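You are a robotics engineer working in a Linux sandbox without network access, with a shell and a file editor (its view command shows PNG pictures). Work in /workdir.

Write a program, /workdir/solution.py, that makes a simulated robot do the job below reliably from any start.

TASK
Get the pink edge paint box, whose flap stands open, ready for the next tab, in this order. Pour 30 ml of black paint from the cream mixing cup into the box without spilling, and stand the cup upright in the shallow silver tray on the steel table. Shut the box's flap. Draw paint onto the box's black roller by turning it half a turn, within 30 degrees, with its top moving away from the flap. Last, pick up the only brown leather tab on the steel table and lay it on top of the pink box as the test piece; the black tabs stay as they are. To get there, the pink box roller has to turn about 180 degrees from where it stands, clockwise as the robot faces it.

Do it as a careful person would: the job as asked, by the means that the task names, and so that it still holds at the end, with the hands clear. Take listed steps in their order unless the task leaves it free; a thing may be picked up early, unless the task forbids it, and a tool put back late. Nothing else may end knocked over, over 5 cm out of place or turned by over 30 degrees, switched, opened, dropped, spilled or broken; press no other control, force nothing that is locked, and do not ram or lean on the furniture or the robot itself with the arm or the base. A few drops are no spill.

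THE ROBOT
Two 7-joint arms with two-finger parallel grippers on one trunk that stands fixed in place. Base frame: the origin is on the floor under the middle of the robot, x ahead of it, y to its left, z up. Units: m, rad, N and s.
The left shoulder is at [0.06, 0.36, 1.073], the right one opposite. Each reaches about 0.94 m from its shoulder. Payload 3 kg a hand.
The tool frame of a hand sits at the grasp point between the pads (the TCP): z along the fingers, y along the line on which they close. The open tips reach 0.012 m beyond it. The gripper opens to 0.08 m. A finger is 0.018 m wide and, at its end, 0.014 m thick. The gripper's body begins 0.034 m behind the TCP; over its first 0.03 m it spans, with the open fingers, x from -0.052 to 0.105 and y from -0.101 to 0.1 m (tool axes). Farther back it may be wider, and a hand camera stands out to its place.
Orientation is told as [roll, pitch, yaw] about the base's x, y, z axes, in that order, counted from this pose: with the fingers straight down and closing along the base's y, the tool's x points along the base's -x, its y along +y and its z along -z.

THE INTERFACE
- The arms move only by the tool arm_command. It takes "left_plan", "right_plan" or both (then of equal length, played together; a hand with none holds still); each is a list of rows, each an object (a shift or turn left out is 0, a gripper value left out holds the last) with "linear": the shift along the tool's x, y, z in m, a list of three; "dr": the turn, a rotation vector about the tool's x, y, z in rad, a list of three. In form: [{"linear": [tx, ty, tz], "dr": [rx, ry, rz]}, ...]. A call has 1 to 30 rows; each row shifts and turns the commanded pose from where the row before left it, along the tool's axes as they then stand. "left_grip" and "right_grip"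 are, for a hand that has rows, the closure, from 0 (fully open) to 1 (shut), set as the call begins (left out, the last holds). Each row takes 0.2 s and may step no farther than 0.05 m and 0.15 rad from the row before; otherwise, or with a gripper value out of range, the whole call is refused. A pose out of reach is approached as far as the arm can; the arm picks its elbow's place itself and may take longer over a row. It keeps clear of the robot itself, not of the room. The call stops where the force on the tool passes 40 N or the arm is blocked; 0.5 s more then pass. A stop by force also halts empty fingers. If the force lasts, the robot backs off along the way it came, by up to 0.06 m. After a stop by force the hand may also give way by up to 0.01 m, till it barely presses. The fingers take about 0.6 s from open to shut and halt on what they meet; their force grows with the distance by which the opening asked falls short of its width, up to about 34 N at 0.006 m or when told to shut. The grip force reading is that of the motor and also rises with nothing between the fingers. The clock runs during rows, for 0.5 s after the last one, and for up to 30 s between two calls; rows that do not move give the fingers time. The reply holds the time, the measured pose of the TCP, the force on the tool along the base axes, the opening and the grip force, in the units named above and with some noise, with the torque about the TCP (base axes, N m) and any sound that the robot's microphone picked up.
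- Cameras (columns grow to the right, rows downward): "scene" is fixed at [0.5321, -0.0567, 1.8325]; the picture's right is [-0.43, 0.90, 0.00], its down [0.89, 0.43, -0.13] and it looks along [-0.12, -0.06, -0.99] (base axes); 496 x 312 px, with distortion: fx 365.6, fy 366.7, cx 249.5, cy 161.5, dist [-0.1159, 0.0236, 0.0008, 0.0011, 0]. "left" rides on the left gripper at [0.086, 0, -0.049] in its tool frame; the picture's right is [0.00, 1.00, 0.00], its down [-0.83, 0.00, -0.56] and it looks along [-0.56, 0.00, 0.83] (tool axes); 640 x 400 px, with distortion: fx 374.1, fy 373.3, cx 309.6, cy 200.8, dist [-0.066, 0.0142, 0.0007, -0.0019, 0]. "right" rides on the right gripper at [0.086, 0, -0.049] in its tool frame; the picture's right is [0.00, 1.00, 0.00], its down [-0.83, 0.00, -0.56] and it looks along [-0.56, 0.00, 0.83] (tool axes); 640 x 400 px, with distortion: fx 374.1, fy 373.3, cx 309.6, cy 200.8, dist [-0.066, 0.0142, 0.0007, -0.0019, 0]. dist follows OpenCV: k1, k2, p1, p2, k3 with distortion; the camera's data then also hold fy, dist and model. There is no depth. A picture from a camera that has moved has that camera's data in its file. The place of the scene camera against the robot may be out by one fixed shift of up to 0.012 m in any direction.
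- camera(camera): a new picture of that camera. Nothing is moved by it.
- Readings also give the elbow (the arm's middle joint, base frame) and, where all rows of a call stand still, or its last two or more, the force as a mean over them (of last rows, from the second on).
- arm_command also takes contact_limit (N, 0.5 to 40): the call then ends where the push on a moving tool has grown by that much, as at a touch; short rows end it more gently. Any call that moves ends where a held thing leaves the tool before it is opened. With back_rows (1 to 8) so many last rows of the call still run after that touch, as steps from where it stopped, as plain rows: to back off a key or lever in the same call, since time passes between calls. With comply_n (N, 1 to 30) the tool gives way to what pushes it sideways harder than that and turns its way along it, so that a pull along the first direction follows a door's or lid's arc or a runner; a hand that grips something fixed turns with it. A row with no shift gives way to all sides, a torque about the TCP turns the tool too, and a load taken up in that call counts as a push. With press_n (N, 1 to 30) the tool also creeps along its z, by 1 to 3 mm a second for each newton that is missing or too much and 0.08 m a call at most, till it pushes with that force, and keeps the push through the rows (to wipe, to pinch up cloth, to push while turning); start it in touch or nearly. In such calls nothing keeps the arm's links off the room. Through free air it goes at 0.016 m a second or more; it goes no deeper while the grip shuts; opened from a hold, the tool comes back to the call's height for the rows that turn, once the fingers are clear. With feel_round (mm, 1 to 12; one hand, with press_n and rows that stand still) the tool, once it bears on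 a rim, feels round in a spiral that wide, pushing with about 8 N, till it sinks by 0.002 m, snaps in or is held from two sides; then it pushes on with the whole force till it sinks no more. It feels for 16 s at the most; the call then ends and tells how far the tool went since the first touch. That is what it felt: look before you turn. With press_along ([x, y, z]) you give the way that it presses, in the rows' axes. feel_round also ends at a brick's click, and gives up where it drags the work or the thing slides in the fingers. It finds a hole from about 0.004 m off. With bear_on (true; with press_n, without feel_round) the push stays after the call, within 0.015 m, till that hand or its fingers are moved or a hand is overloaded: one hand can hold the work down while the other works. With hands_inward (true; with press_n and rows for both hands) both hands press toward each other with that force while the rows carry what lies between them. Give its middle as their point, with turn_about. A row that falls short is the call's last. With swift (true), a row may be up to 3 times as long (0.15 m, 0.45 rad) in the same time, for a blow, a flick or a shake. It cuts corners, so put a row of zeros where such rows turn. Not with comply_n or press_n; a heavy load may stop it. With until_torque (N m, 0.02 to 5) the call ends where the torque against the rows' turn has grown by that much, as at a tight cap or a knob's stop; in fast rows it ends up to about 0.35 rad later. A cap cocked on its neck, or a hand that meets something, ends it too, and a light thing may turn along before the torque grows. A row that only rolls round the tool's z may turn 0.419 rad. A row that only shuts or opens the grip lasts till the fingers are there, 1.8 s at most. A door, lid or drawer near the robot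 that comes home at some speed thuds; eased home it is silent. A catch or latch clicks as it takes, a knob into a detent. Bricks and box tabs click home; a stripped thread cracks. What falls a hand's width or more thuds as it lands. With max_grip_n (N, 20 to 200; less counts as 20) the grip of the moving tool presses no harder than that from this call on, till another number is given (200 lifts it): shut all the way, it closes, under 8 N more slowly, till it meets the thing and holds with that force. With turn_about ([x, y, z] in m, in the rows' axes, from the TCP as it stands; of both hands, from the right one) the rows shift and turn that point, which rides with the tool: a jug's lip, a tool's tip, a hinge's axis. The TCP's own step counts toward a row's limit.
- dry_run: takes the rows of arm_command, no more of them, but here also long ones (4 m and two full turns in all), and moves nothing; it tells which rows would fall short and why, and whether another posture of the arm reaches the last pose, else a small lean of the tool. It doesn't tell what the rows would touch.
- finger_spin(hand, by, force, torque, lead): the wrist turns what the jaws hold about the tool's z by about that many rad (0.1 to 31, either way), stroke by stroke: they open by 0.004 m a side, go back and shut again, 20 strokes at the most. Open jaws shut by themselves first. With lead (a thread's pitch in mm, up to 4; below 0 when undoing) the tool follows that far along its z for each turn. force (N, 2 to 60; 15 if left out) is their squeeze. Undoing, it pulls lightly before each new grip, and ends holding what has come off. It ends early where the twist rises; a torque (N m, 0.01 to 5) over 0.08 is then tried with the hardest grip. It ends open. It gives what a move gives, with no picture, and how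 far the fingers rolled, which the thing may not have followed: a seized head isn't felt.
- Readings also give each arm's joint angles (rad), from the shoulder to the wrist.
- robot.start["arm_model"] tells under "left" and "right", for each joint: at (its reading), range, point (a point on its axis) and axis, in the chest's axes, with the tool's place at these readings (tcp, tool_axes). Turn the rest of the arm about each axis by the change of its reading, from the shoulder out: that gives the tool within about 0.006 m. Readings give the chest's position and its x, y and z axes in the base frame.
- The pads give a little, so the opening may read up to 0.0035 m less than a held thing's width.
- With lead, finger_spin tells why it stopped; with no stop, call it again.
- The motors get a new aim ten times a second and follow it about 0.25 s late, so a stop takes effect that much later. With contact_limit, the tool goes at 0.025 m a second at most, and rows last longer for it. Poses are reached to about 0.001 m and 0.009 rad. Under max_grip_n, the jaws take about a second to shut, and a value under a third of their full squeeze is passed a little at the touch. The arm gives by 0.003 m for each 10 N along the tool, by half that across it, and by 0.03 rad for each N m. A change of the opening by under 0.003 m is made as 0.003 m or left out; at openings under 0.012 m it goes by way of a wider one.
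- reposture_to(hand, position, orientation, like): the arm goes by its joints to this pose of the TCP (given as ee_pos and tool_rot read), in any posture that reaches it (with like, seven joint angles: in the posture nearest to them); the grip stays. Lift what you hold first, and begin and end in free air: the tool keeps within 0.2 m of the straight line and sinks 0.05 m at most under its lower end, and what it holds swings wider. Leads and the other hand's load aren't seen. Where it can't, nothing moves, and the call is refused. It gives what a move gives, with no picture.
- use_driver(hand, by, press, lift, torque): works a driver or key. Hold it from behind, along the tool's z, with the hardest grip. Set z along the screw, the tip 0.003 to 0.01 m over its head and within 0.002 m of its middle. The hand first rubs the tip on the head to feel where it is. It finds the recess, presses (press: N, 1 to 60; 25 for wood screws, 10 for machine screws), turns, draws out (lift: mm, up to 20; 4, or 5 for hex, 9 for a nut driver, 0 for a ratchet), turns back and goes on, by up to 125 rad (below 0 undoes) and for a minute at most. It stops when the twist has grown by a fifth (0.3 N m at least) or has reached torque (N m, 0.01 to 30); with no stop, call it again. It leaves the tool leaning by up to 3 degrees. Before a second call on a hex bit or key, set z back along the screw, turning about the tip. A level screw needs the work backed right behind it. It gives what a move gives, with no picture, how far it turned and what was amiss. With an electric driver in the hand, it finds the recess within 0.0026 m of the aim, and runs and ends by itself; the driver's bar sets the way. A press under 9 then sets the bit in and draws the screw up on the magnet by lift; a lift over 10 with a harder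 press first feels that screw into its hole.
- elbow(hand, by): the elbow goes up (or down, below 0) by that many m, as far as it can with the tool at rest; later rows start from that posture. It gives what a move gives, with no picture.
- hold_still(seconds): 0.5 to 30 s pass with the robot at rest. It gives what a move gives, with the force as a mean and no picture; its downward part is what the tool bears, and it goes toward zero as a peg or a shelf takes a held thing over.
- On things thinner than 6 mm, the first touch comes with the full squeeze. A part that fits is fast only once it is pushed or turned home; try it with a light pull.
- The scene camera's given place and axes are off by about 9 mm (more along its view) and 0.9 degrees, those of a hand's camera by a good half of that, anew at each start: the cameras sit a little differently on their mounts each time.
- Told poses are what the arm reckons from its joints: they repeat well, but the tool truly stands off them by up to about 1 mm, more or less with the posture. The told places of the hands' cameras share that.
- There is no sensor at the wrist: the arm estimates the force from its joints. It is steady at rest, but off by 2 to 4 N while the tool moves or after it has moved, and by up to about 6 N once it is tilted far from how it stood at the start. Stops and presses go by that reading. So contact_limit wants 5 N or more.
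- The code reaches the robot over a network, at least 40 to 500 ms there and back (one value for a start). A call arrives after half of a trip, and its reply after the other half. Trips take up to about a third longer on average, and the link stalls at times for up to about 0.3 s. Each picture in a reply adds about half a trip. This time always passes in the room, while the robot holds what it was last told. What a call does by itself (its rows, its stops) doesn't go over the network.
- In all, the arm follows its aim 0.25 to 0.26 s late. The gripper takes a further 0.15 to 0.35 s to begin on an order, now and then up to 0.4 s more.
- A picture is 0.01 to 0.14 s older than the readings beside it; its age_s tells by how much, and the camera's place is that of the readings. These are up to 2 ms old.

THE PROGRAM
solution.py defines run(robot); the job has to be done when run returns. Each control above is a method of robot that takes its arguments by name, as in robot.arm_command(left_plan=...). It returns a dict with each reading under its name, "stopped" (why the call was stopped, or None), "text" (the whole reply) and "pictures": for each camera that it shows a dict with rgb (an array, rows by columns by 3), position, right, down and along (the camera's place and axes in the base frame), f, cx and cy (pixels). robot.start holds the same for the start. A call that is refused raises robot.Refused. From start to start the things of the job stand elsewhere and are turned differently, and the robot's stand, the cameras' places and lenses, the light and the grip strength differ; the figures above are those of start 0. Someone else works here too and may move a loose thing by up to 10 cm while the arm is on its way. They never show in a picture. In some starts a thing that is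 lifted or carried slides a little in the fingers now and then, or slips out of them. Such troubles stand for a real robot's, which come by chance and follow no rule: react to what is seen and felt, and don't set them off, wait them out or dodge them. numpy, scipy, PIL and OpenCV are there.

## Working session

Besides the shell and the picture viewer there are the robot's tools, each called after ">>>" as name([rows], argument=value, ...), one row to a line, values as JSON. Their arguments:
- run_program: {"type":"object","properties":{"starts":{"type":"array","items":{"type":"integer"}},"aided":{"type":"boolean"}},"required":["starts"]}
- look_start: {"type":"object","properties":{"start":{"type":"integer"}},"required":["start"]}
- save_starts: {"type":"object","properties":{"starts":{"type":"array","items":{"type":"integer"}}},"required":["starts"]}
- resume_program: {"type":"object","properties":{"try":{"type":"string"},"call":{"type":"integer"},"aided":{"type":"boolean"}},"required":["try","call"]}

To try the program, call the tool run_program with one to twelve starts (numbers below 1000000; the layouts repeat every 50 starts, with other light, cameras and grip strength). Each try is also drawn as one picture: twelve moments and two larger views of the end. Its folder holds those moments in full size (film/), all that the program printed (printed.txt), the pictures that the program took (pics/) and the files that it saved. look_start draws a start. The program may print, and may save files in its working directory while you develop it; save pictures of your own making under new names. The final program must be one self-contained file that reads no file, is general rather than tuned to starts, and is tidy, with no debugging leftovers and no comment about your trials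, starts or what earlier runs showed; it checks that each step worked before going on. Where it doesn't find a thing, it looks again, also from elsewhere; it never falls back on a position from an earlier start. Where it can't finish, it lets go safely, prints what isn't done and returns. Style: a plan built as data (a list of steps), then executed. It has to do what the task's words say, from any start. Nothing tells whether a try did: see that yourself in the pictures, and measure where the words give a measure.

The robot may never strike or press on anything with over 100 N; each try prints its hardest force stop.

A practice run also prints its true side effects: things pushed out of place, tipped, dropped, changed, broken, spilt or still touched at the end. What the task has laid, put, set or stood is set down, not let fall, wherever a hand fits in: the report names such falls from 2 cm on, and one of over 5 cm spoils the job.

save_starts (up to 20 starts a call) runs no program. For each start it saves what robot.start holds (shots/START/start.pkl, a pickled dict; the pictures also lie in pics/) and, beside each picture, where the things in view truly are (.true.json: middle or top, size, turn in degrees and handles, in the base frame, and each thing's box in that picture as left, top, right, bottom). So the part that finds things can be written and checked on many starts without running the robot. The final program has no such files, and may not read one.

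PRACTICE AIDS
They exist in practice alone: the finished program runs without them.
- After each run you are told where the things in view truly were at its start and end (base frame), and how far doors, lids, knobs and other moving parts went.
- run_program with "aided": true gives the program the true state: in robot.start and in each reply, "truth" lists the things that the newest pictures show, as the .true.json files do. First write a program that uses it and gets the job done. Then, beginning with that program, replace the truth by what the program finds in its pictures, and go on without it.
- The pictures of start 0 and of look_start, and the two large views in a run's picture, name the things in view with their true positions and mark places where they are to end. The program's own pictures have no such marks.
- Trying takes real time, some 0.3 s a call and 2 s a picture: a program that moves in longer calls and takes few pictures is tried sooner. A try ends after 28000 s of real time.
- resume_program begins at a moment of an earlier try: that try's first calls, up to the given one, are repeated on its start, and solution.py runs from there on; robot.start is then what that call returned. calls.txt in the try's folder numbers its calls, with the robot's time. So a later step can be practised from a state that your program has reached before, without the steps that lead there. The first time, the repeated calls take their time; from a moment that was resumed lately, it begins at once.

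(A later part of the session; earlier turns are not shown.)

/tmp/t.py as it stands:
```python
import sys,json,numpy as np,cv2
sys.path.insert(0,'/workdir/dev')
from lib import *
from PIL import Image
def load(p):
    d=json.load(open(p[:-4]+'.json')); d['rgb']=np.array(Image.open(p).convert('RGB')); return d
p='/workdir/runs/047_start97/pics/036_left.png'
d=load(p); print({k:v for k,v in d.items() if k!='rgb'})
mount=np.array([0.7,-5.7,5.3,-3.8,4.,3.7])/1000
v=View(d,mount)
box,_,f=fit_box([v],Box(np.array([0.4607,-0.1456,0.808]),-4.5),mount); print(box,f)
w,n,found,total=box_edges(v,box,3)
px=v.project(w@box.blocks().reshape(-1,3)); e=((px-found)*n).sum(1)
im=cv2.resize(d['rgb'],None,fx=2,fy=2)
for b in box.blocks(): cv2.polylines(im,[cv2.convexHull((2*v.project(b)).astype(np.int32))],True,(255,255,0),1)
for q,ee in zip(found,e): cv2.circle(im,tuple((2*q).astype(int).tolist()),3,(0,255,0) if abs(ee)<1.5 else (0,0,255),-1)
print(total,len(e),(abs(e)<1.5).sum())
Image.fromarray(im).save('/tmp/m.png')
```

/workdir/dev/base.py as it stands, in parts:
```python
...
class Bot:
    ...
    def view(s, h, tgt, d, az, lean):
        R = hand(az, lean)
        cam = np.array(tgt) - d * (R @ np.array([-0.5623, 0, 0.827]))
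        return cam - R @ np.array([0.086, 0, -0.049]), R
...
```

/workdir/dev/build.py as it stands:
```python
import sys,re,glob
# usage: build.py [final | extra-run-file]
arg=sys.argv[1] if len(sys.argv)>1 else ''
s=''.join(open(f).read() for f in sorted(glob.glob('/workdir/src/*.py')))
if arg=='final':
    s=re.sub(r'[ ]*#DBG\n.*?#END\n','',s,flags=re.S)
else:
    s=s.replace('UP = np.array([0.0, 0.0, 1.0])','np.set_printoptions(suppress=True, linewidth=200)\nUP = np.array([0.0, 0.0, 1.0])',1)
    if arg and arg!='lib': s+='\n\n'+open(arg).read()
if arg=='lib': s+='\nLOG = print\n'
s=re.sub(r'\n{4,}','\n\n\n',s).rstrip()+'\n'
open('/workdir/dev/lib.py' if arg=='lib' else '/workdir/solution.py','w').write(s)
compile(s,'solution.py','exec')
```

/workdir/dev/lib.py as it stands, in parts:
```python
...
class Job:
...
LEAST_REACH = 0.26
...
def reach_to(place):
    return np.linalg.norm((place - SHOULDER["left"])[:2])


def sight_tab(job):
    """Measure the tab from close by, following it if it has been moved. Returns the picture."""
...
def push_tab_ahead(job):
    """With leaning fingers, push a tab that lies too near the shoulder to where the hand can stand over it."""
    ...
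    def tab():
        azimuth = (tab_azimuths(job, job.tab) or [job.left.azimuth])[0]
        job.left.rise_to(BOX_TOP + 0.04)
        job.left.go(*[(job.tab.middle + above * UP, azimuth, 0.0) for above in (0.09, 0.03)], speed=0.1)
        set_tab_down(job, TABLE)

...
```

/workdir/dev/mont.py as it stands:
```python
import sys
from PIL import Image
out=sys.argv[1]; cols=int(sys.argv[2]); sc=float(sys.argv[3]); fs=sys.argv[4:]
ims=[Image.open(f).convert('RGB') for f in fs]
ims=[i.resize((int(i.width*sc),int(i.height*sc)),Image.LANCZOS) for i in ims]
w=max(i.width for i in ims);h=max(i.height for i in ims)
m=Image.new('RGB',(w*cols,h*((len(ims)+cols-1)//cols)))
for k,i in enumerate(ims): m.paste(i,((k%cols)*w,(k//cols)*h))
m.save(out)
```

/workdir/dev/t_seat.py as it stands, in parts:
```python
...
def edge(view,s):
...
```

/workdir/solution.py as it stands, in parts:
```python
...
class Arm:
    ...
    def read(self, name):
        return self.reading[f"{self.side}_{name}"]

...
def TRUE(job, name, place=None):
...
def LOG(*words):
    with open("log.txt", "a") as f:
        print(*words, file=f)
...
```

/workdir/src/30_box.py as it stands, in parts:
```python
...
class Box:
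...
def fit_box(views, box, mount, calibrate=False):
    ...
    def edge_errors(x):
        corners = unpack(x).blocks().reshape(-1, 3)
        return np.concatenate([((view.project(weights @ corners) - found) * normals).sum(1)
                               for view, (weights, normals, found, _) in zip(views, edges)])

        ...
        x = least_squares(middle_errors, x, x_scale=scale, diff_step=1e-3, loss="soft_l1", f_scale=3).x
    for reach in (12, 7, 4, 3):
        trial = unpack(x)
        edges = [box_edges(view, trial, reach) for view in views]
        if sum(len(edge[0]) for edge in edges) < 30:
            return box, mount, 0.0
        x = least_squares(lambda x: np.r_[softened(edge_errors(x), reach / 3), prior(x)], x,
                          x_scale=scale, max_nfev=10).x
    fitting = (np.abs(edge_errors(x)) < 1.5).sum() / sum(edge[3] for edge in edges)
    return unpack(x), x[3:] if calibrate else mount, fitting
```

View /tmp/m.png

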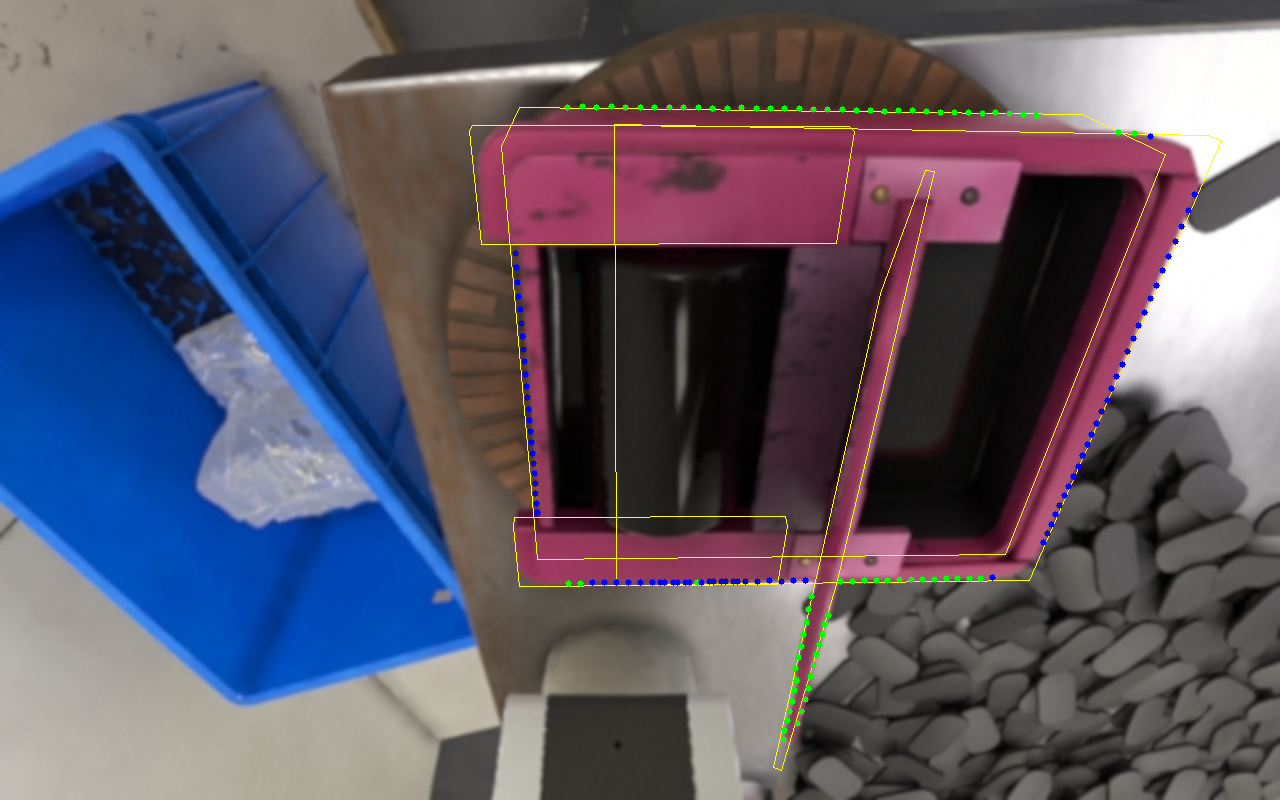

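```bash
cd /workdir; python - <<'E'
p='src/30_box.py'
s=open(p).read()
a="    fitting = (np.abs(edge_errors(x)) < 1.5).sum() / sum(edge[3] for edge in edges)\n"
assert s.count(a)==1
s=s.replace(a,'''    millimetre = np.mean([0.001 * view.focal[0] / np.linalg.norm(view.position - box.top) for view in views])
    fitting = (np.abs(edge_errors(x)) < max(1.5, millimetre)).sum() / sum(edge[3] for edge in edges)
''')
open(p,'w').write(s)
E
python dev/build.py lib; python /tmp/t.py | tail -2; python dev/build.py final; awk 'length>120' solution.py | wc -l; grep -c "DBG\|LOG\|TRUE\|truth\|open(" solution.py; cp solution.py dev/final_a.py; tail -32 solution.py
```

```text
Box(top=array([ 0.46084747, -0.14481185,  0.808     ]), yaw=np.float64(-4.147943434136333), flap=115.0) 1.0
157 157 77
0
0
        except (Trouble, job.robot.Refused) as trouble:
            print(f"Trying to let go: {trouble}.")


# ---------------------------------------------------------------- the plan

PLAN = [
    ("find the box with the left hand's camera", survey_left, 3),
    ("find the box with the right hand's camera", survey_right, 3),
    ("pick up the cup", pick_up_cup, 4),
    ("pour 30 ml into the box", pour, 2),
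    ("stand the cup in the tray", stand_cup_in_tray, 3),
    ("shut the flap", shut_flap, 3),
    ("turn the roller half a turn", turn_roller, 2),
    ("lay the brown tab on the box", lay_tab, 5),
]


def run(robot):
    job = Job(robot)
    for number, (title, step, tries) in enumerate(PLAN):
        for _ in range(tries):
            try:
                step(job)
                break
            except (Trouble, robot.Refused) as trouble:
                print(f"Trying to {title}: {trouble}.")
        else:
            let_go(job)
            print("Not done: " + "; ".join(title for title, _, _ in PLAN[number:]) + ".")
            return
    print("Done.")
```

>>> run_program(starts=[99,100,106,114,116,118,124,139,140,153])

```text
start 99: the program ran to its end; ended at 378 s after 231 calls; force stops 0; side effects: none; picture: runs/048_start99/film.png
truly, at the start (base frame, m): mixing cup middle [0.549, -0.26, 0.795], turned -81.0 degrees; edge paint box middle [0.36, -0.194, 0.788], turned -95.0 degrees; drying tray middle [0.7, -0.245, 0.758], turned 0.0 degrees; pink paint box flap middle [0.36, -0.195, 0.838], turned to 115.0 degrees (shut 0.0, open 115.0); pink box roller middle [0.358, -0.224, 0.794], turned to 0.0 degrees (shut 0.0, open 360.0); leather tab middle [0.681, -0.006, 0.761], turned -16.0 degrees; leather tab middle [0.652, -0.004, 0.76], turned -21.0 degrees; leather tab middle [0.639, -0.011, 0.761], turned 20.0 degrees; leather tab middle [0.639, 0.019, 0.759], turned -7.0 degrees; leather tab middle [0.627, -0.015, 0.762], turned 18.0 degrees; leather tab middle [0.661, -0.031, 0.762], turned -12.0 degrees; leather tab middle [0.656, 0.017, 0.757], turned -5.0 degrees; leather tab middle [0.642, 0.051, 0.759], turned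 30.0 degrees; leather tab middle [0.645, 0.033, 0.757], turned -15.0 degrees; leather tab middle [0.681, 0.041, 0.757], turned -89.0 degrees; leather tab middle [0.647, -0.015, 0.757], turned 45.0 degrees
truly, at the end (base frame, m): mixing cup middle [0.673, -0.26, 0.797], turned -72.0 degrees; edge paint box middle [0.361, -0.194, 0.788], turned -95.0 degrees; drying tray middle [0.7, -0.245, 0.758], turned 0.0 degrees; pink paint box flap middle [0.364, -0.152, 0.807], turned to -0.0 degrees (shut 0.0, open 115.0); pink box roller middle [0.358, -0.224, 0.794], turned to 181.9 degrees (shut 0.0, open 360.0); leather tab middle [0.361, -0.168, 0.809], turned -4.0 degrees; wiping rag middle [0.436, 0.143, 0.76], its own corners [[0.357, 0.187, 0.759], [0.362, 0.091, 0.762], [0.51, 0.07, 0.757], [0.502, 0.163, 0.76]], 39% lying open
truly, parts that move: pink paint box flap turns from 0 (shut) to 115 (open) degrees: 115 at the start, -0 to 115 on the way, -0 at the end; pink box roller turns from 0 (shut) to 360 (open) degrees: 0 at the start, -1.4 to 182.2 on the way, 181.9 at the end
Poured 28.7 ml.
Turned the roller by 175 degrees.
Done.

start 100: the program ran to its end; ended at 339 s after 227 calls; force stops 0; side effects: none; picture: runs/048_start100/film.png
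truly, at the start (base frame, m): mixing cup middle [0.584, -0.207, 0.795], turned 48.0 degrees; edge paint box middle [0.41, -0.144, 0.788], turned -95.0 degrees; drying tray middle [0.75, -0.195, 0.758], turned 0.0 degrees; pink paint box flap middle [0.41, -0.145, 0.838], turned to 115.0 degrees (shut 0.0, open 115.0); pink box roller middle [0.408, -0.174, 0.794], turned to 0.0 degrees (shut 0.0, open 360.0); leather tab middle [0.392, 0.368, 0.751], turned 106.0 degrees; leather tab middle [0.374, 0.057, 0.751], turned -88.0 degrees; leather tab middle [0.396, 0.064, 0.751], turned -66.0 degrees; leather tab middle [0.39, -0.018, 0.751], turned -58.0 degrees; leather tab middle [0.42, 0.053, 0.751], turned -68.0 degrees; round bamboo stand middle [0.424, -0.148, 0.759], turned -90.0 degrees; leather tab middle [0.471, -0.025, 0.76], turned -30.0 degrees; leather tab middle [0.476, -0.002, 0.754], turned 37.0 degrees; leather tab middle [0.534, -0.114, 0.753], turned -30.0 degrees; leather tab middle [0.482, -0.026, 0.758], turned 3.0 degrees; leather tab middle [0.491, 0.006, 0.758], turned 54.0 degrees
truly, at the end (base frame, m): mixing cup middle [0.722, -0.205, 0.797], turned 54.0 degrees; edge paint box middle [0.411, -0.144, 0.788], turned -95.0 degrees; drying tray middle [0.75, -0.195, 0.758], turned 0.0 degrees; pink paint box flap middle [0.414, -0.103, 0.807], turned to -0.0 degrees (shut 0.0, open 115.0); pink box roller middle [0.408, -0.174, 0.794], turned to 189.0 degrees (shut 0.0, open 360.0); leather tab middle [0.412, -0.121, 0.809], turned 175.0 degrees; wiping rag middle [0.481, 0.191, 0.76], its own corners [[0.401, 0.235, 0.758], [0.407, 0.136, 0.76], [0.554, 0.117, 0.757], [0.548, 0.209, 0.76]], 41% lying open; leather tab middle [0.547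, 0.122, 0.751], turned -35.0 degrees; leather tab middle [0.489, 0.078, 0.751], turned -40.0 degrees; leather tab middle [0.569, 0.092, 0.758], turned 1.0 degrees
truly, parts that move: pink paint box flap turns from 0 (shut) to 115 (open) degrees: 115 at the start, -0 to 115 on the way, -0 at the end; pink box roller turns from 0 (shut) to 360 (open) degrees: 0 at the start, 0 to 189 on the way, 189 at the end
Poured 28.7 ml.
Turned the roller by 177 degrees.
Trying to lay the brown tab on the box: the left hand did not get there (stopped in row 11 (left hand): the held thing left the tool; the commanded pose is now the measured one).
Done.

start 106: the program ran to its end; ended at 402 s after 190 calls; force stops 1, the hardest at 44 N; side effects: none; picture: runs/048_start106/film.png
truly, at the start (base frame, m): mixing cup middle [0.44, -0.13, 0.795], turned -90.0 degrees; edge paint box middle [0.26, -0.094, 0.788], turned -95.0 degrees; drying tray middle [0.81, -0.133, 0.758], turned 2.0 degrees; pink paint box flap middle [0.26, -0.095, 0.838], turned to 115.0 degrees (shut 0.0, open 115.0); pink box roller middle [0.258, -0.124, 0.794], turned to 0.0 degrees (shut 0.0, open 360.0); leather tab middle [0.278, 0.14, 0.751], turned 106.0 degrees; lid middle [0.82, 0.045, 0.893], turned 180.0 degrees; leather tab middle [0.581, 0.094, 0.761], turned -16.0 degrees; leather tab middle [0.585, 0.102, 0.757], turned -8.0 degrees; leather tab middle [0.581, 0.141, 0.757], turned -89.0 degrees; leather tab middle [0.561, 0.069, 0.762], turned -12.0 degrees; leather tab middle [0.552, 0.096, 0.76], turned -21.0 degrees; leather tab middle [0.576, 0.077, 0.759], turned -15.0 degrees; leather tab middle [0.584, 0.12, 0.755], turned 3.0 degrees; leather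 tab middle [0.619, 0.074, 0.758], turned -37.0 degrees; leather tab middle [0.586, 0.097, 0.755], turned -17.0 degrees
truly, at the end (base frame, m): mixing cup middle [0.793, -0.147, 0.797], turned -77.0 degrees; edge paint box middle [0.26, -0.094, 0.788], turned -94.0 degrees; drying tray middle [0.81, -0.133, 0.758], turned 2.0 degrees; pink paint box flap middle [0.263, -0.052, 0.807], turned to -0.0 degrees (shut 0.0, open 115.0); pink box roller middle [0.258, -0.123, 0.794], turned to 180.8 degrees (shut 0.0, open 360.0); leather tab middle [0.263, -0.068, 0.809], turned 175.0 degrees; wiping rag middle [0.336, 0.243, 0.76], its own corners [[0.257, 0.287, 0.759], [0.262, 0.191, 0.762], [0.41, 0.17, 0.757], [0.402, 0.263, 0.76]], 39% lying open; leather tab middle [0.539, 0.177, 0.758], turned -51.0 degrees; leather tab middle [0.399, 0.176, 0.751], turned -45.0 degrees; leather tab middle [0.522, 0.163, 0.756], turned -4.0 degrees; leather tab middle [0.419, 0.142, 0.758], turned 1.0 degrees; leather tab middle [0.472, 0.14, 0.758], turned -68.0 degrees; leather tab middle [0.494, 0.148, 0.754], turned 14.0 degrees; leather tab middle [0.461, 0.14, 0.756], turned 33.0 degrees; leather tab middle [0.566, 0.174, 0.756], turned -36.0 degrees; leather tab middle [0.445, 0.13, 0.758], turned -39.0 degrees
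truly, parts that move: pink paint box flap turns from 0 (shut) to 115 (open) degrees: 115 at the start, -0 to 115 on the way, -0 at the end; pink box roller turns from 0 (shut) to 360 (open) degrees: 0 at the start, 0 to 181.5 on the way, 180.8 at the end
Poured 33.8 ml.
Turned the roller by 174 degrees.
Done.

start 114: the program ran to its end; ended at 401 s after 227 calls; force stops 1, the hardest at 40 N; side effects: none; picture: runs/048_start114/film.png
truly, at the start (base frame, m): mixing cup middle [0.59, -0.18, 0.795], turned -90.0 degrees; edge paint box middle [0.41, -0.144, 0.788], turned -95.0 degrees; drying tray middle [0.75, -0.195, 0.758], turned 0.0 degrees; pink paint box flap middle [0.41, -0.145, 0.838], turned to 115.0 degrees (shut 0.0, open 115.0); pink box roller middle [0.408, -0.174, 0.794], turned to 0.0 degrees (shut 0.0, open 360.0); leather tab middle [0.375, 0.105, 0.751], turned 131.0 degrees; leather tab middle [0.572, 0.03, 0.758], turned 38.0 degrees; leather tab middle [0.595, 0.08, 0.758], turned -39.0 degrees; leather tab middle [0.535, 0.01, 0.763], turned 6.0 degrees; leather tab middle [0.611, 0.06, 0.757], turned 51.0 degrees; leather tab middle [0.558, 0.051, 0.758], turned -36.0 degrees; leather tab middle [0.597, 0.009, 0.757], turned -40.0 degrees; leather tab middle [0.599, -0.019, 0.76], turned 13.0 degrees; leather tab middle [0.564, 0.055, 0.757], turned 11.0 degrees; leather tab middle [0.616, 0.048, 0.755], turned 8.0 degrees; leather tab middle [0.565, 0.027, 0.756], turned -9.0 degrees
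truly, at the end (base frame, m): mixing cup middle [0.729, -0.21, 0.797], turned -79.0 degrees; edge paint box middle [0.41, -0.144, 0.788], turned -94.0 degrees; drying tray middle [0.75, -0.195, 0.758], turned 0.0 degrees; pink paint box flap middle [0.413, -0.102, 0.807], turned to -0.0 degrees (shut 0.0, open 115.0); pink box roller middle [0.408, -0.174, 0.794], turned to 177.2 degrees (shut 0.0, open 360.0); leather tab middle [0.413, -0.118, 0.809], turned 176.0 degrees; wiping rag middle [0.486, 0.193, 0.76], its own corners [[0.407, 0.237, 0.759], [0.412, 0.141, 0.762], [0.56, 0.12, 0.757], [0.552, 0.213, 0.76]], 39% lying open; leather tab middle [0.549, 0.126, 0.751], turned -45.0 degrees; leather tab middle [0.489, 0.078, 0.751], turned -40.0 degrees
truly, parts that move: pink paint box flap turns from 0 (shut) to 115 (open) degrees: 115 at the start, -0 to 115 on the way, -0 at the end; pink box roller turns from 0 (shut) to 360 (open) degrees: 0 at the start, 0 to 177.9 on the way, 177.2 at the end
Poured 32.3 ml.
Turned the roller by 181 degrees.
Done.

start 116: the program ran to its end; ended at 283 s after 157 calls; force stops 0; side effects: none; picture: runs/048_start116/film.png
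truly, at the start (base frame, m): mixing cup middle [0.606, -0.215, 0.795], turned 45.0 degrees; edge paint box middle [0.41, -0.144, 0.788], turned -95.0 degrees; drying tray middle [0.92, -0.16, 0.758], turned 123.0 degrees; pink paint box flap middle [0.41, -0.145, 0.838], turned to 115.0 degrees (shut 0.0, open 115.0); pink box roller middle [0.408, -0.174, 0.794], turned to 0.0 degrees (shut 0.0, open 360.0); leather tab middle [0.596, 0.24, 0.751], turned 160.0 degrees; leather tab middle [0.689, 0.126, 0.758], turned -51.0 degrees; leather tab middle [0.672, 0.112, 0.756], turned -4.0 degrees; leather tab middle [0.692, 0.101, 0.759], turned 30.0 degrees; leather tab middle [0.677, 0.121, 0.755], turned 25.0 degrees; leather tab middle [0.688, 0.125, 0.754], turned -52.0 degrees; leather tab middle [0.716, 0.124, 0.756], turned -36.0 degrees; leather tab middle [0.706, 0.102, 0.756], turned -8.0 degrees; leather tab middle [0.704, 0.137, 0.752], turned -19.0 degrees; leather tab middle [0.68, 0.101, 0.754], turned 22.0 degrees; leather tab middle [0.734, 0.121, 0.757], turned -33.0 degrees
truly, at the end (base frame, m): mixing cup middle [0.895, -0.145, 0.797], turned 54.0 degrees; edge paint box middle [0.411, -0.144, 0.788], turned -95.0 degrees; drying tray middle [0.92, -0.16, 0.758], turned 123.0 degrees; pink paint box flap middle [0.414, -0.103, 0.807], turned to -0.0 degrees (shut 0.0, open 115.0); pink box roller middle [0.408, -0.174, 0.794], turned to 183.2 degrees (shut 0.0, open 360.0); leather tab middle [0.413, -0.118, 0.809], turned -5.0 degrees; wiping rag middle [0.486, 0.193, 0.76], its own corners [[0.407, 0.237, 0.759], [0.412, 0.141, 0.762], [0.56, 0.12, 0.757], [0.553, 0.212, 0.76]], 40% lying open; leather tab middle [0.549, 0.124, 0.751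], turned -45.0 degrees; leather tab middle [0.489, 0.077, 0.751], turned -40.0 degrees; leather tab middle [0.569, 0.092, 0.758], turned 1.0 degrees
truly, parts that move: pink paint box flap turns from 0 (shut) to 115 (open) degrees: 115 at the start, -0 to 115 on the way, -0 at the end; pink box roller turns from 0 (shut) to 360 (open) degrees: 0 at the start, 0 to 183.5 on the way, 183.2 at the end
Poured 28.7 ml.
Turned the roller by 173 degrees.
Done.

start 118: the program ran to its end; ended at 354 s after 209 calls; force stops 0; side effects: brown tab on the floor; brown tab was dropped, not set down; picture: runs/048_start118/film.png
truly, at the start (base frame, m): mixing cup middle [0.552, -0.252, 0.795], turned 5.0 degrees; edge paint box middle [0.26, -0.194, 0.788], turned -95.0 degrees; drying tray middle [0.835, -0.236, 0.758], turned 163.0 degrees; pink paint box flap middle [0.26, -0.195, 0.838], turned to 115.0 degrees (shut 0.0, open 115.0); pink box roller middle [0.258, -0.224, 0.794], turned to 0.0 degrees (shut 0.0, open 360.0); leather tab middle [0.279, 0.332, 0.751], turned 95.0 degrees; leather tab middle [0.527, -0.015, 0.762], turned 18.0 degrees; leather tab middle [0.539, -0.011, 0.761], turned 20.0 degrees; leather tab middle [0.471, -0.056, 0.757], turned 57.0 degrees; leather tab middle [0.479, -0.018, 0.755], turned 1.0 degrees; leather tab middle [0.518, -0.039, 0.757], turned 41.0 degrees; leather tab middle [0.511, 0.001, 0.757], turned -78.0 degrees; leather tab middle [0.449, -0.069, 0.76], turned 13.0 degrees; leather tab middle [0.447, -0.041, 0.757], turned -40.0 degrees; leather tab middle [0.501, -0.078, 0.759], turned -5.0 degrees; leather tab middle [0.501, -0.033, 0.754], turned -62.0 degrees
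truly, at the end (base frame, m): mixing cup middle [0.805, -0.244, 0.797], turned 15.0 degrees; edge paint box middle [0.261, -0.194, 0.788], turned -95.0 degrees; drying tray middle [0.835, -0.236, 0.758], turned 163.0 degrees; pink paint box flap middle [0.264, -0.152, 0.807], turned to -0.0 degrees (shut 0.0, open 115.0); pink box roller middle [0.258, -0.224, 0.794], turned to 178.1 degrees (shut 0.0, open 360.0); wiping rag middle [0.336, 0.143, 0.76], its own corners [[0.257, 0.187, 0.759], [0.262, 0.091, 0.762], [0.41, 0.07, 0.757], [0.402, 0.163, 0.76]], 39% lying open
truly, parts that move: pink paint box flap turns from 0 (shut) to 115 (open) degrees: 115 at the start, -0 to 115 on the way, -0 at the end; pink box roller turns from 0 (shut) to 360 (open) degrees: 0 at the start, 0 to 178.6 on the way, 178.1 at the end
Poured 28.3 ml.
Turned the roller by 176 degrees.
Trying to lay the brown tab on the box: the brown tab is not to be seen.
Trying to lay the brown tab on the box: the brown tab is not to be seen.
Trying to lay the brown tab on the box: the brown tab is not to be seen.
Trying to lay the brown tab on the box: the brown tab is not to be seen.
Trying to lay the brown tab on the box: the brown tab is not to be seen.
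Not done: lay the brown tab on the box.

start 124: the program ran to its end; ended at 231 s after 154 calls; force stops 0; side effects: none; picture: runs/048_start124/film.png
truly, at the start (base frame, m): mixing cup middle [0.783, -0.19, 0.795], turned -60.0 degrees; edge paint box middle [0.46, -0.144, 0.788], turned -95.0 degrees; drying tray middle [0.932, -0.143, 0.758], turned -89.0 degrees; pink paint box flap middle [0.46, -0.145, 0.838], turned to 115.0 degrees (shut 0.0, open 115.0); pink box roller middle [0.458, -0.174, 0.794], turned to 0.0 degrees (shut 0.0, open 360.0); leather tab middle [0.415, 0.129, 0.751], turned 36.0 degrees; leather tab middle [0.582, 0.08, 0.754], turned 33.0 degrees; leather tab middle [0.578, 0.033, 0.761], turned 74.0 degrees; leather tab middle [0.619, 0.092, 0.758], turned 1.0 degrees; leather tab middle [0.57, 0.075, 0.752], turned 75.0 degrees; leather tab middle [0.609, 0.073, 0.757], turned 5.0 degrees; leather tab middle [0.547, 0.064, 0.753], turned -79.0 degrees; leather tab middle [0.539, 0.078, 0.751], turned -40.0 degrees; leather tab middle [0.616, 0.082, 0.756], turned -33.0 degrees; leather tab middle [0.608, 0.051, 0.758], turned -36.0 degrees; wiping rag middle [0.536, 0.193, 0.76], its own corners [[0.457, 0.237, 0.759], [0.462, 0.141, 0.762], [0.61, 0.12, 0.757], [0.602, 0.213, 0.76]], 39% lying open
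truly, at the end (base frame, m): mixing cup middle [0.923, -0.167, 0.797], turned -50.0 degrees; edge paint box middle [0.461, -0.144, 0.788], turned -95.0 degrees; drying tray middle [0.932, -0.143, 0.758], turned -89.0 degrees; pink paint box flap middle [0.464, -0.103, 0.807], turned to -0.0 degrees (shut 0.0, open 115.0); leather tab middle [0.463, -0.118, 0.809], turned -5.0 degrees; wiping rag middle [0.536, 0.193, 0.76], its own corners [[0.457, 0.237, 0.759], [0.462, 0.141, 0.762], [0.61, 0.12, 0.757], [0.602, 0.213, 0.76]], 39% lying open; leather tab middle [0.599, 0.126, 0.751], turned -45.0 degrees
truly, parts that move: pink paint box flap turns from 0 (shut) to 115 (open) degrees: 115 at the start, -0 to 115 on the way, -0 at the end; pink box roller turns from 0 (shut) to 360 (open) degrees: 0 at the start, 0 to 188.7 on the way, 187.9 at the end
Poured 31.8 ml.
Turned the roller by 174 degrees.
Done.

start 139: the program ran to its end; ended at 206 s after 124 calls; force stops 0; side effects: none; picture: runs/048_start139/film.png
truly, at the start (base frame, m): mixing cup middle [0.527, -0.151, 0.795], turned -33.0 degrees; edge paint box middle [0.36, -0.094, 0.788], turned -95.0 degrees; drying tray middle [0.7, -0.145, 0.758], turned 0.0 degrees; pink paint box flap middle [0.36, -0.095, 0.838], turned to 115.0 degrees (shut 0.0, open 115.0); pink box roller middle [0.358, -0.124, 0.794], turned to 0.0 degrees (shut 0.0, open 360.0); leather tab middle [0.325, 0.377, 0.751], turned 84.0 degrees; leather tab middle [0.572, 0.14, 0.758], turned -68.0 degrees; leather tab middle [0.639, 0.176, 0.758], turned -51.0 degrees; leather tab middle [0.622, 0.162, 0.756], turned -4.0 degrees; leather tab middle [0.594, 0.148, 0.754], turned 14.0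 degrees; leather tab middle [0.562, 0.14, 0.756], turned 33.0 degrees; leather tab middle [0.642, 0.151, 0.759], turned 30.0 degrees; leather tab middle [0.627, 0.171, 0.755], turned 25.0 degrees; leather tab middle [0.545, 0.13, 0.758], turned -39.0 degrees; leather tab middle [0.598, 0.126, 0.756], turned 18.0 degrees; leather tab middle [0.581, 0.134, 0.753], turned -17.0 degrees
truly, at the end (base frame, m): mixing cup middle [0.674, -0.158, 0.797], turned -24.0 degrees; edge paint box middle [0.36, -0.094, 0.788], turned -94.0 degrees; drying tray middle [0.7, -0.145, 0.758], turned 0.0 degrees; pink paint box flap middle [0.363, -0.052, 0.807], turned to -0.0 degrees (shut 0.0, open 115.0); leather tab middle [0.365, -0.068, 0.809], turned -6.0 degrees; wiping rag middle [0.436, 0.243, 0.76], its own corners [[0.357, 0.287, 0.759], [0.362, 0.191, 0.762], [0.51, 0.17, 0.757], [0.502, 0.263, 0.76]], 39% lying open; leather tab middle [0.499, 0.176, 0.751], turned -45.0 degrees; leather tab middle [0.519, 0.142, 0.758], turned 1.0 degrees; leather tab middle [0.482, 0.13, 0.754], turned 33.0 degrees; leather tab middle [0.516, 0.132, 0.756], turned -33.0 degrees; leather tab middle [0.439, 0.127, 0.751], turned -40.0 degrees; leather tab middle [0.47, 0.125, 0.752], turned 75.0 degrees; leather tab middle [0.509, 0.123, 0.757], turned 5.0 degrees; leather tab middle [0.545, 0.13, 0.758], turned -39.0 degrees; leather tab middle [0.562, 0.14, 0.756], turned 33.0 degrees; leather tab middle [0.447, 0.114, 0.753], turned -79.0 degrees
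truly, parts that move: pink paint box flap turns from 0 (shut) to 115 (open) degrees: 115 at the start, -0 to 115 on the way, -0 at the end; pink box roller turns from 0 (shut) to 360 (open) degrees: 0 at the start, 0 to 192.7 on the way, 192.2 at the end
Poured 28.5 ml.
Turned the roller by 180 degrees.
Done.

start 140: the program ran to its end; ended at 263 s after 171 calls; force stops 0; side effects: none; picture: runs/048_start140/film.png
truly, at the start (base frame, m): mixing cup middle [0.54, -0.23, 0.795], turned -90.0 degrees; edge paint box middle [0.36, -0.194, 0.788], turned -95.0 degrees; drying tray middle [0.7, -0.245, 0.758], turned 0.0 degrees; pink paint box flap middle [0.36, -0.195, 0.838], turned to 115.0 degrees (shut 0.0, open 115.0); pink box roller middle [0.358, -0.224, 0.794], turned to 0.0 degrees (shut 0.0, open 360.0); leather tab middle [0.316, 0.255, 0.751], turned -174.0 degrees; leather tab middle [0.627, -0.015, 0.762], turned 18.0 degrees; leather tab middle [0.639, -0.011, 0.761], turned 20.0 degrees; leather tab middle [0.611, 0.001, 0.757], turned -78.0 degrees; leather tab middle [0.639, 0.019, 0.759], turned -7.0 degrees; leather tab middle [0.652, -0.004, 0.76], turned -21.0 degrees; leather tab middle [0.641, -0.027, 0.759], turned -39.0 degrees; leather tab middle [0.598, 0.026, 0.756], turned 18.0 degrees; leather tab middle [0.661, -0.031, 0.762], turned -12.0 degrees; leather tab middle [0.584, 0.014, 0.755], turned -13.0 degrees; leather tab middle [0.561, 0.01, 0.757], turned 51.0 degrees
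truly, at the end (base frame, m): mixing cup middle [0.678, -0.257, 0.797], turned -80.0 degrees; edge paint box middle [0.361, -0.194, 0.788], turned -95.0 degrees; drying tray middle [0.7, -0.245, 0.758], turned 0.0 degrees; pink paint box flap middle [0.364, -0.153, 0.807], turned to -0.0 degrees (shut 0.0, open 115.0); pink box roller middle [0.358, -0.224, 0.794], turned to 182.9 degrees (shut 0.0, open 360.0); leather tab middle [0.363, -0.167, 0.809], turned 176.0 degrees; wiping rag middle [0.436, 0.143, 0.76], its own corners [[0.357, 0.187, 0.759], [0.362, 0.091, 0.762], [0.51, 0.07, 0.757], [0.502, 0.163, 0.76]], 39% lying open
truly, parts that move: pink paint box flap turns from 0 (shut) to 115 (open) degrees: 115 at the start, -0 to 115 on the way, -0 at the end; pink box roller turns from 0 (shut) to 360 (open) degrees: 0 at the start, 0 to 182.9 on the way, 182.9 at the end
Poured 28.5 ml.
Turned the roller by 176 degrees.
Done.

start 153: the program ran to its end; ended at 296 s after 211 calls; force stops 0; side effects: none; picture: runs/048_start153/film.png
truly, at the start (base frame, m): mixing cup middle [0.719, -0.224, 0.795], turned -3.0 degrees; edge paint box middle [0.36, -0.194, 0.788], turned -95.0 degrees; drying tray middle [0.892, -0.215, 0.758], turned 80.0 degrees; pink paint box flap middle [0.36, -0.195, 0.838], turned to 115.0 degrees (shut 0.0, open 115.0); pink box roller middle [0.358, -0.224, 0.794], turned to 0.0 degrees (shut 0.0, open 360.0); leather tab middle [0.378, 0.256, 0.751], turned -174.0 degrees; leather tab middle [0.639, 0.077, 0.758], turned -51.0 degrees; leather tab middle [0.684, 0.071, 0.757], turned -33.0 degrees; leather tab middle [0.666, 0.074, 0.756], turned -36.0 degrees; leather tab middle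 [0.642, 0.051, 0.759], turned 30.0 degrees; leather tab middle [0.675, 0.069, 0.754], turned 8.0 degrees; leather tab middle [0.656, 0.052, 0.756], turned -8.0 degrees; leather tab middle [0.638, 0.075, 0.754], turned -52.0 degrees; leather tab middle [0.654, 0.087, 0.752], turned -19.0 degrees; leather tab middle [0.627, 0.071, 0.755], turned 25.0 degrees; leather tab middle [0.622, 0.063, 0.756], turned -4.0 degrees
truly, at the end (base frame, m): mixing cup middle [0.878, -0.238, 0.797], turned 3.0 degrees; edge paint box middle [0.361, -0.194, 0.788], turned -95.0 degrees; drying tray middle [0.892, -0.215, 0.758], turned 80.0 degrees; pink paint box flap middle [0.364, -0.153, 0.807], turned to -0.0 degrees (shut 0.0, open 115.0); pink box roller middle [0.358, -0.224, 0.794], turned to 182.2 degrees (shut 0.0, open 360.0); leather tab middle [0.363, -0.169, 0.809], turned 175.0 degrees; wiping rag middle [0.436, 0.143, 0.76], its own corners [[0.357, 0.187, 0.759], [0.362, 0.091, 0.762], [0.51, 0.07, 0.757], [0.502, 0.163, 0.76]], 39% lying open
truly, parts that move: pink paint box flap turns from 0 (shut) to 115 (open) degrees: 115 at the start, -0 to 115 on the way, -0 at the end; pink box roller turns from 0 (shut) to 360 (open) degrees: 0 at the start, 0 to 182.5 on the way, 182.2 at the end
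Poured 29.0 ml.
Turned the roller by 174 degrees.
Done.
```

```bash
cd /workdir; tail -n +95 runs/048_start118/calls.txt | awk '{printf "%s:%s:%s ", $1,$2,substr($4,1,3)}' | cut -c1-1500; echo; ls runs/048_start118/pics | grep png | awk -F_ '$1>100' | tr '\n' ' '
```

```text
95:188.9:arm 96:190.9:arm 97:192.0:arm 98:193.7:arm 99:194.7:arm 100:195.6:arm 101:197.3:arm 102:198.4:arm 103:200.0:arm 104:201.1:arm 105:202.7:arm 106:202.9:cam 107:205.9:arm 108:206.0:cam 109:208.3:arm 110:208.4:cam 111:210.1:arm 112:213.6:arm 113:215.5:arm 114:217.0:arm 115:219.2:arm 116:221.4:arm 117:227.1:rep 118:227.9:arm 119:230.0:arm 120:230.1:cam 121:231.3:arm 122:231.4:cam 123:232.6:arm 124:236.1:arm 125:238.5:arm 126:240.0:arm 127:241.6:arm 128:243.5:arm 129:244.3:rep 130:245.2:arm 131:247.2:arm 132:247.4:cam 133:248.5:arm 134:248.6:cam 135:249.9:arm 136:253.4:arm 137:256.1:arm 138:257.5:arm 139:259.1:arm 140:261.0:arm 141:261.9:rep 142:262.7:arm 143:264.8:arm 144:264.9:cam 145:265.9:arm 146:267.6:arm 147:267.8:cam 148:270.3:arm 149:270.5:cam 150:272.7:arm 151:272.8:cam 152:276.0:arm 153:276.1:cam 154:278.9:arm 155:279.0:cam 156:283.0:arm 157:283.1:cam 158:284.1:arm 159:285.8:arm 160:286.0:cam 161:287.9:arm 162:288.1:cam 163:290.9:arm 164:291.0:cam 165:294.1:arm 166:294.3:cam 167:297.1:arm 168:297.2:cam 169:301.2:arm 170:301.4:cam 171:302.3:arm 172:304.1:arm 173:304.2:cam 174:306.2:arm 175:306.4:cam 176:308.5:arm 177:308.7:cam 178:311.8:arm 179:311.9:cam 180:314.7:arm 181:314.9:cam 182:318.2:arm 183:318.4:cam 184:319.5:arm 185:321.3:arm 186:321.5:cam 187:323.3:arm 188:323.4:cam 189:325.4:arm 190:325.6:cam 191:328.7:arm 192:328.9:cam 193:330.9:arm 194:331.1:cam 195:334.4:arm 196:334.6:cam 197:336.3:arm 198:337.9:arm 199:338.1:cam 200:340.6:arm 201:340.8:cam 202:343

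105_left.png 107_left.png 132_left.png 134_left.png 136_left.png 148_left.png 150_left.png 161_left.png 163_left.png 174_left.png 178_left.png 180_left.png 182_left.png 184_left.png 186_left.png 189_left.png 192_left.png 194_left.png 196_left.png 198_left.png 200_left.png 203_left.png 206_left.png 208_left.png 210_left.png 212_left.png 214_left.png 217_left.png 220_left.png 222_left.png 224_left.png 226_left.png 228_left.png 230_left.png 234_left.png 236_left.png 238_left.png 240_left.png 242_left.png 
```

```bash
cd /workdir; P=runs/048_start118/pics; python dev/mont.py /tmp/m.png 3 0.66 $P/134_left.png $P/136_left.png $P/148_left.png $P/150_left.png $P/161_left.png $P/163_left.png $P/174_left.png $P/178_left.png $P/180_left.png
```

```text
(no output)
```

View /tmp/m.png

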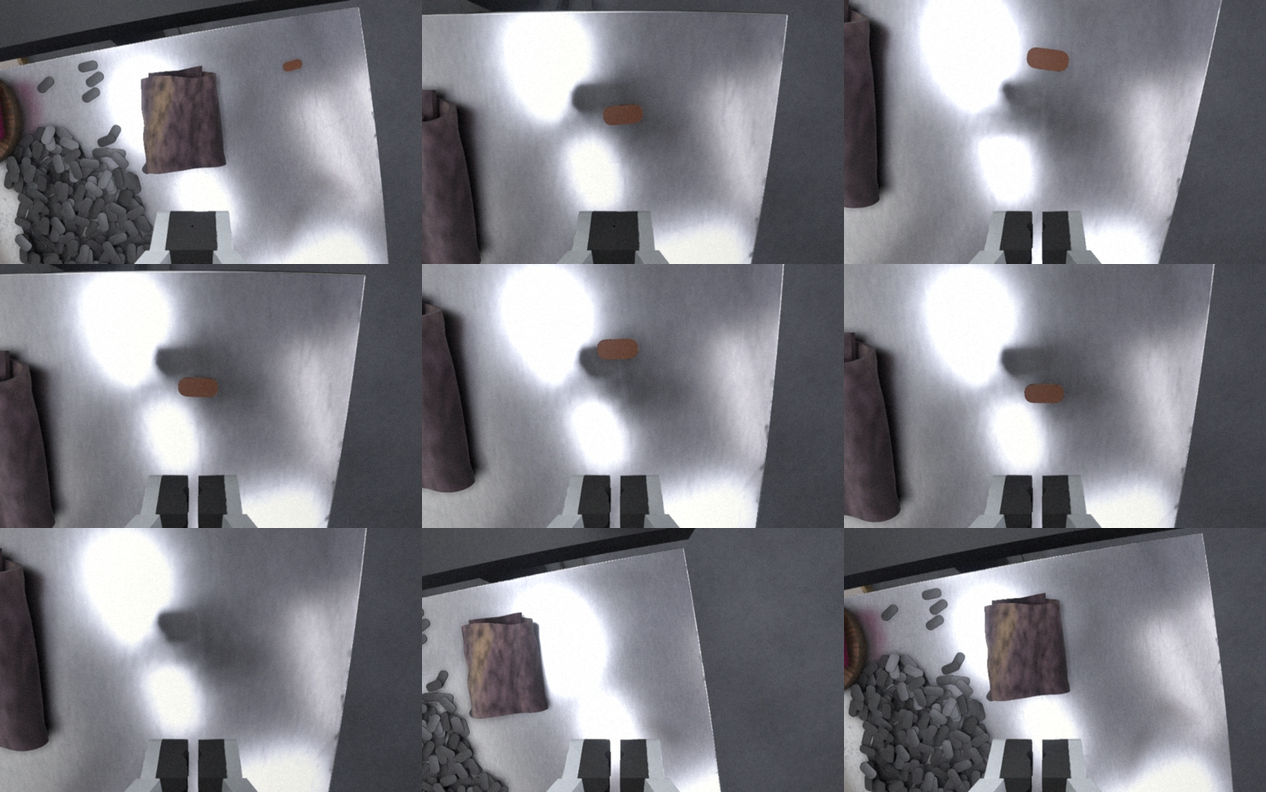

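```bash
cd /workdir; cat > dev/x_push.py <<'E'
def pushes(job):
    for _ in range(3):
        sight_tab(job)
        if reach_to(job.tab.middle) >= LEAST_REACH:
            break
        push_tab_ahead(job)

PLAN = [PLAN[0], ("push", pushes, 1)]
E
python dev/build.py dev/x_push.py
```

```text
(no output)
```

>>> run_program(starts=[118], aided=true)

```text
start 118: the program ran to its end; ended at 61 s after 37 calls; force stops 1, the hardest at 40 N; side effects: brown tab was dragged, not carried; picture: runs/049_start118/film.png
truly, at the start (base frame, m): mixing cup middle [0.552, -0.252, 0.795], turned 5.0 degrees; edge paint box middle [0.26, -0.194, 0.788], turned -95.0 degrees; drying tray middle [0.835, -0.236, 0.758], turned 163.0 degrees; pink paint box flap middle [0.26, -0.195, 0.838], turned to 115.0 degrees (shut 0.0, open 115.0); pink box roller middle [0.258, -0.224, 0.794], turned to 0.0 degrees (shut 0.0, open 360.0); leather tab middle [0.279, 0.332, 0.751], turned 95.0 degrees; leather tab middle [0.527, -0.015, 0.762], turned 18.0 degrees; leather tab middle [0.539, -0.011, 0.761], turned 20.0 degrees; leather tab middle [0.471, -0.056, 0.757], turned 57.0 degrees; leather tab middle [0.479, -0.018, 0.755], turned 1.0 degrees; leather tab middle [0.518, -0.039, 0.757], turned 41.0 degrees; leather tab middle [0.511, 0.001, 0.757], turned -78.0 degrees; leather tab middle [0.449, -0.069, 0.76], turned 13.0 degrees; leather tab middle [0.447, -0.041, 0.757], turned -40.0 degrees; leather tab middle [0.501, -0.078, 0.759], turned -5.0 degrees; leather tab middle [0.501, -0.033, 0.754], turned -62.0 degrees
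truly, at the end (base frame, m): mixing cup middle [0.552, -0.252, 0.795], turned 5.0 degrees; edge paint box middle [0.26, -0.194, 0.788], turned -95.0 degrees; drying tray middle [0.835, -0.236, 0.758], turned 163.0 degrees; pink paint box flap middle [0.26, -0.195, 0.838], turned to 115.0 degrees (shut 0.0, open 115.0); pink box roller middle [0.258, -0.224, 0.794], turned to 0.0 degrees (shut 0.0, open 360.0); leather tab middle [0.325, 0.334, 0.751], turned 90.0 degrees; wiping rag middle [0.336, 0.143, 0.76], its own corners [[0.257, 0.187, 0.759], [0.262, 0.091, 0.762], [0.41, 0.07, 0.757], [0.402, 0.163, 0.76]], 39% lying open; leather tab middle [0.419, 0.042, 0.758], turned 1.0 degrees; leather tab middle [0.382, 0.03, 0.754], turned 33.0 degrees; leather tab middle [0.539, 0.077, 0.758], turned -51.0 degrees; leather tab middle [0.472, 0.04, 0.758], turned -68.0 degrees; leather tab middle [0.445, 0.03, 0.758], turned -39.0 degrees; leather tab middle [0.409, 0.023, 0.757], turned 5.0 degrees; leather tab middle [0.522, 0.063, 0.756], turned -4.0 degrees; leather tab middle [0.494, 0.048, 0.754], turned 14.0 degrees; leather tab middle [0.347, 0.014, 0.753], turned -79.0 degrees
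truly, parts that move: pink paint box flap turns from 0 (shut) to 115 (open) degrees: 115 at the start, 115 to 115 on the way, 115 at the end; pink box roller turns from 0 (shut) to 360 (open) degrees: 0 at the start, 0 to 0 on the way, 0 at the end
Done.
```

```bash
cd /workdir; awk '/STEP push/{f=1} f' runs/049_start118/log.txt | grep -E "ln 2[45]|  tab |free" | sed -E 's/ +/ /g' | cut -c1-175
```

```text
 tab [0.2797 0.3316 0.752 ] 95 TRUE err [ 0.7 -0.4 1. ] yaw 95.0 tilt 0
l t=26.4 [0.2556 0.3316 0.8367] az 180 ln 25.0 err [ 0.6 -0.9 -0.3] 0.2 F [-1.0, -1.1, 1.2] op 0.0038 q [-0.76 -0.41 1.09 3.03 0.6 0.87 -0.31] 
l t=29.9 [0.2556 0.3316 0.7657] az 180 ln 25.0 err [ 0.5 0.3 -0.5] 0.2 F [-1.0, -1.6, 0.0] op 0.0038 q [-1.87 -0.29 2.23 2.97 0.74 0.55 -0.41] 
l t=31.9 [0.3323 0.3317 0.7655] az 180 ln 25.0 err [-48.7 -0.3 -0.6] 0.2 F [-1.6, -0.2, -0.1] op 0.0038 q [-1.9 -0.34 2.23 2.89 0.73 0.61 -0.42] MISS stopped in row 1 (left ha
l t=33.4 [0.2836 0.3314 0.7849] az 180 ln 24.8 err [0.1 0.1 0. ] 0.1 F [-0.7, -1.3, -0.5] op 0.0038 q [-1.74 -0.24 2.01 2.93 0.55 0.62 -0.29] 
 free pushed TRUE err [46.2 -1.4 1. ] yaw 92.0 tilt 0
l t=35.7 [0.2836 0.3314 0.95 ] az 180 ln 24.8 err [-0.2 -0.8 0.7] 0.2 F [-0.6, -1.3, -0.2] op 0.0038 q [-0.68 -0.8 0.85 2.88 0.52 1.38 -0.38] 
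 tab [0.2971 0.3332 0.752 ] 92 TRUE err [0.1 0.2 1. ] yaw 92.0 tilt 0
l t=45.3 [0.273 0.3332 0.8367] az 180 ln 25.0 err [-0.3 0.2 0. ] 0.1 F [-0.1, -1.6, 1.4] op 0.0038 q [ 0.09 -0.19 0.01 3.01 0.07 0.76 0.04] 
l t=48.8 [0.273 0.3332 0.7657] az 180 ln 25.0 err [-0.7 0.1 -0.3] 0.0 F [-0.4, -1.3, 0.3] op 0.0038 q [0.09 0.16 0.02 2.96 0.1 0.46 0.01] 
l t=51.9 [0.3321 0.3332 0.7656] az 180 ln 25.0 err [0.4 0.3 0.5] 0.0 F [0.0, -1.4, 2.0] op 0.0038 q [0.09 0.23 0. 2.79 0.07 0.56 0.02] 
l t=53.3 [0.3323 0.3333 0.7858] az 180 ln 25.0 err [ 0.3 0.2 -0.2] 0.0 F [-1.0, -0.5, -0.1] op 0.0038 q [ 0.09 0.15 -0. 2.8 0.06 0.62 0.03] 
 free pushed TRUE err [18.5 -0.8 1. ] yaw 90.0 tilt 0
l t=55.0 [0.3324 0.3334 0.95 ] az 180 ln 25.0 err [-0. -0.1 0. ] 0.2 F [-0.9, -1.9, -0.4] op 0.0038 q [ 0.08 -0.39 -0. 2.77 0.03 1.19 0.06] 
 tab [0.3253 0.3332 0.752 ] 90 TRUE err [ 0.3 -0.8 1. ] yaw 90.0 tilt 0
```

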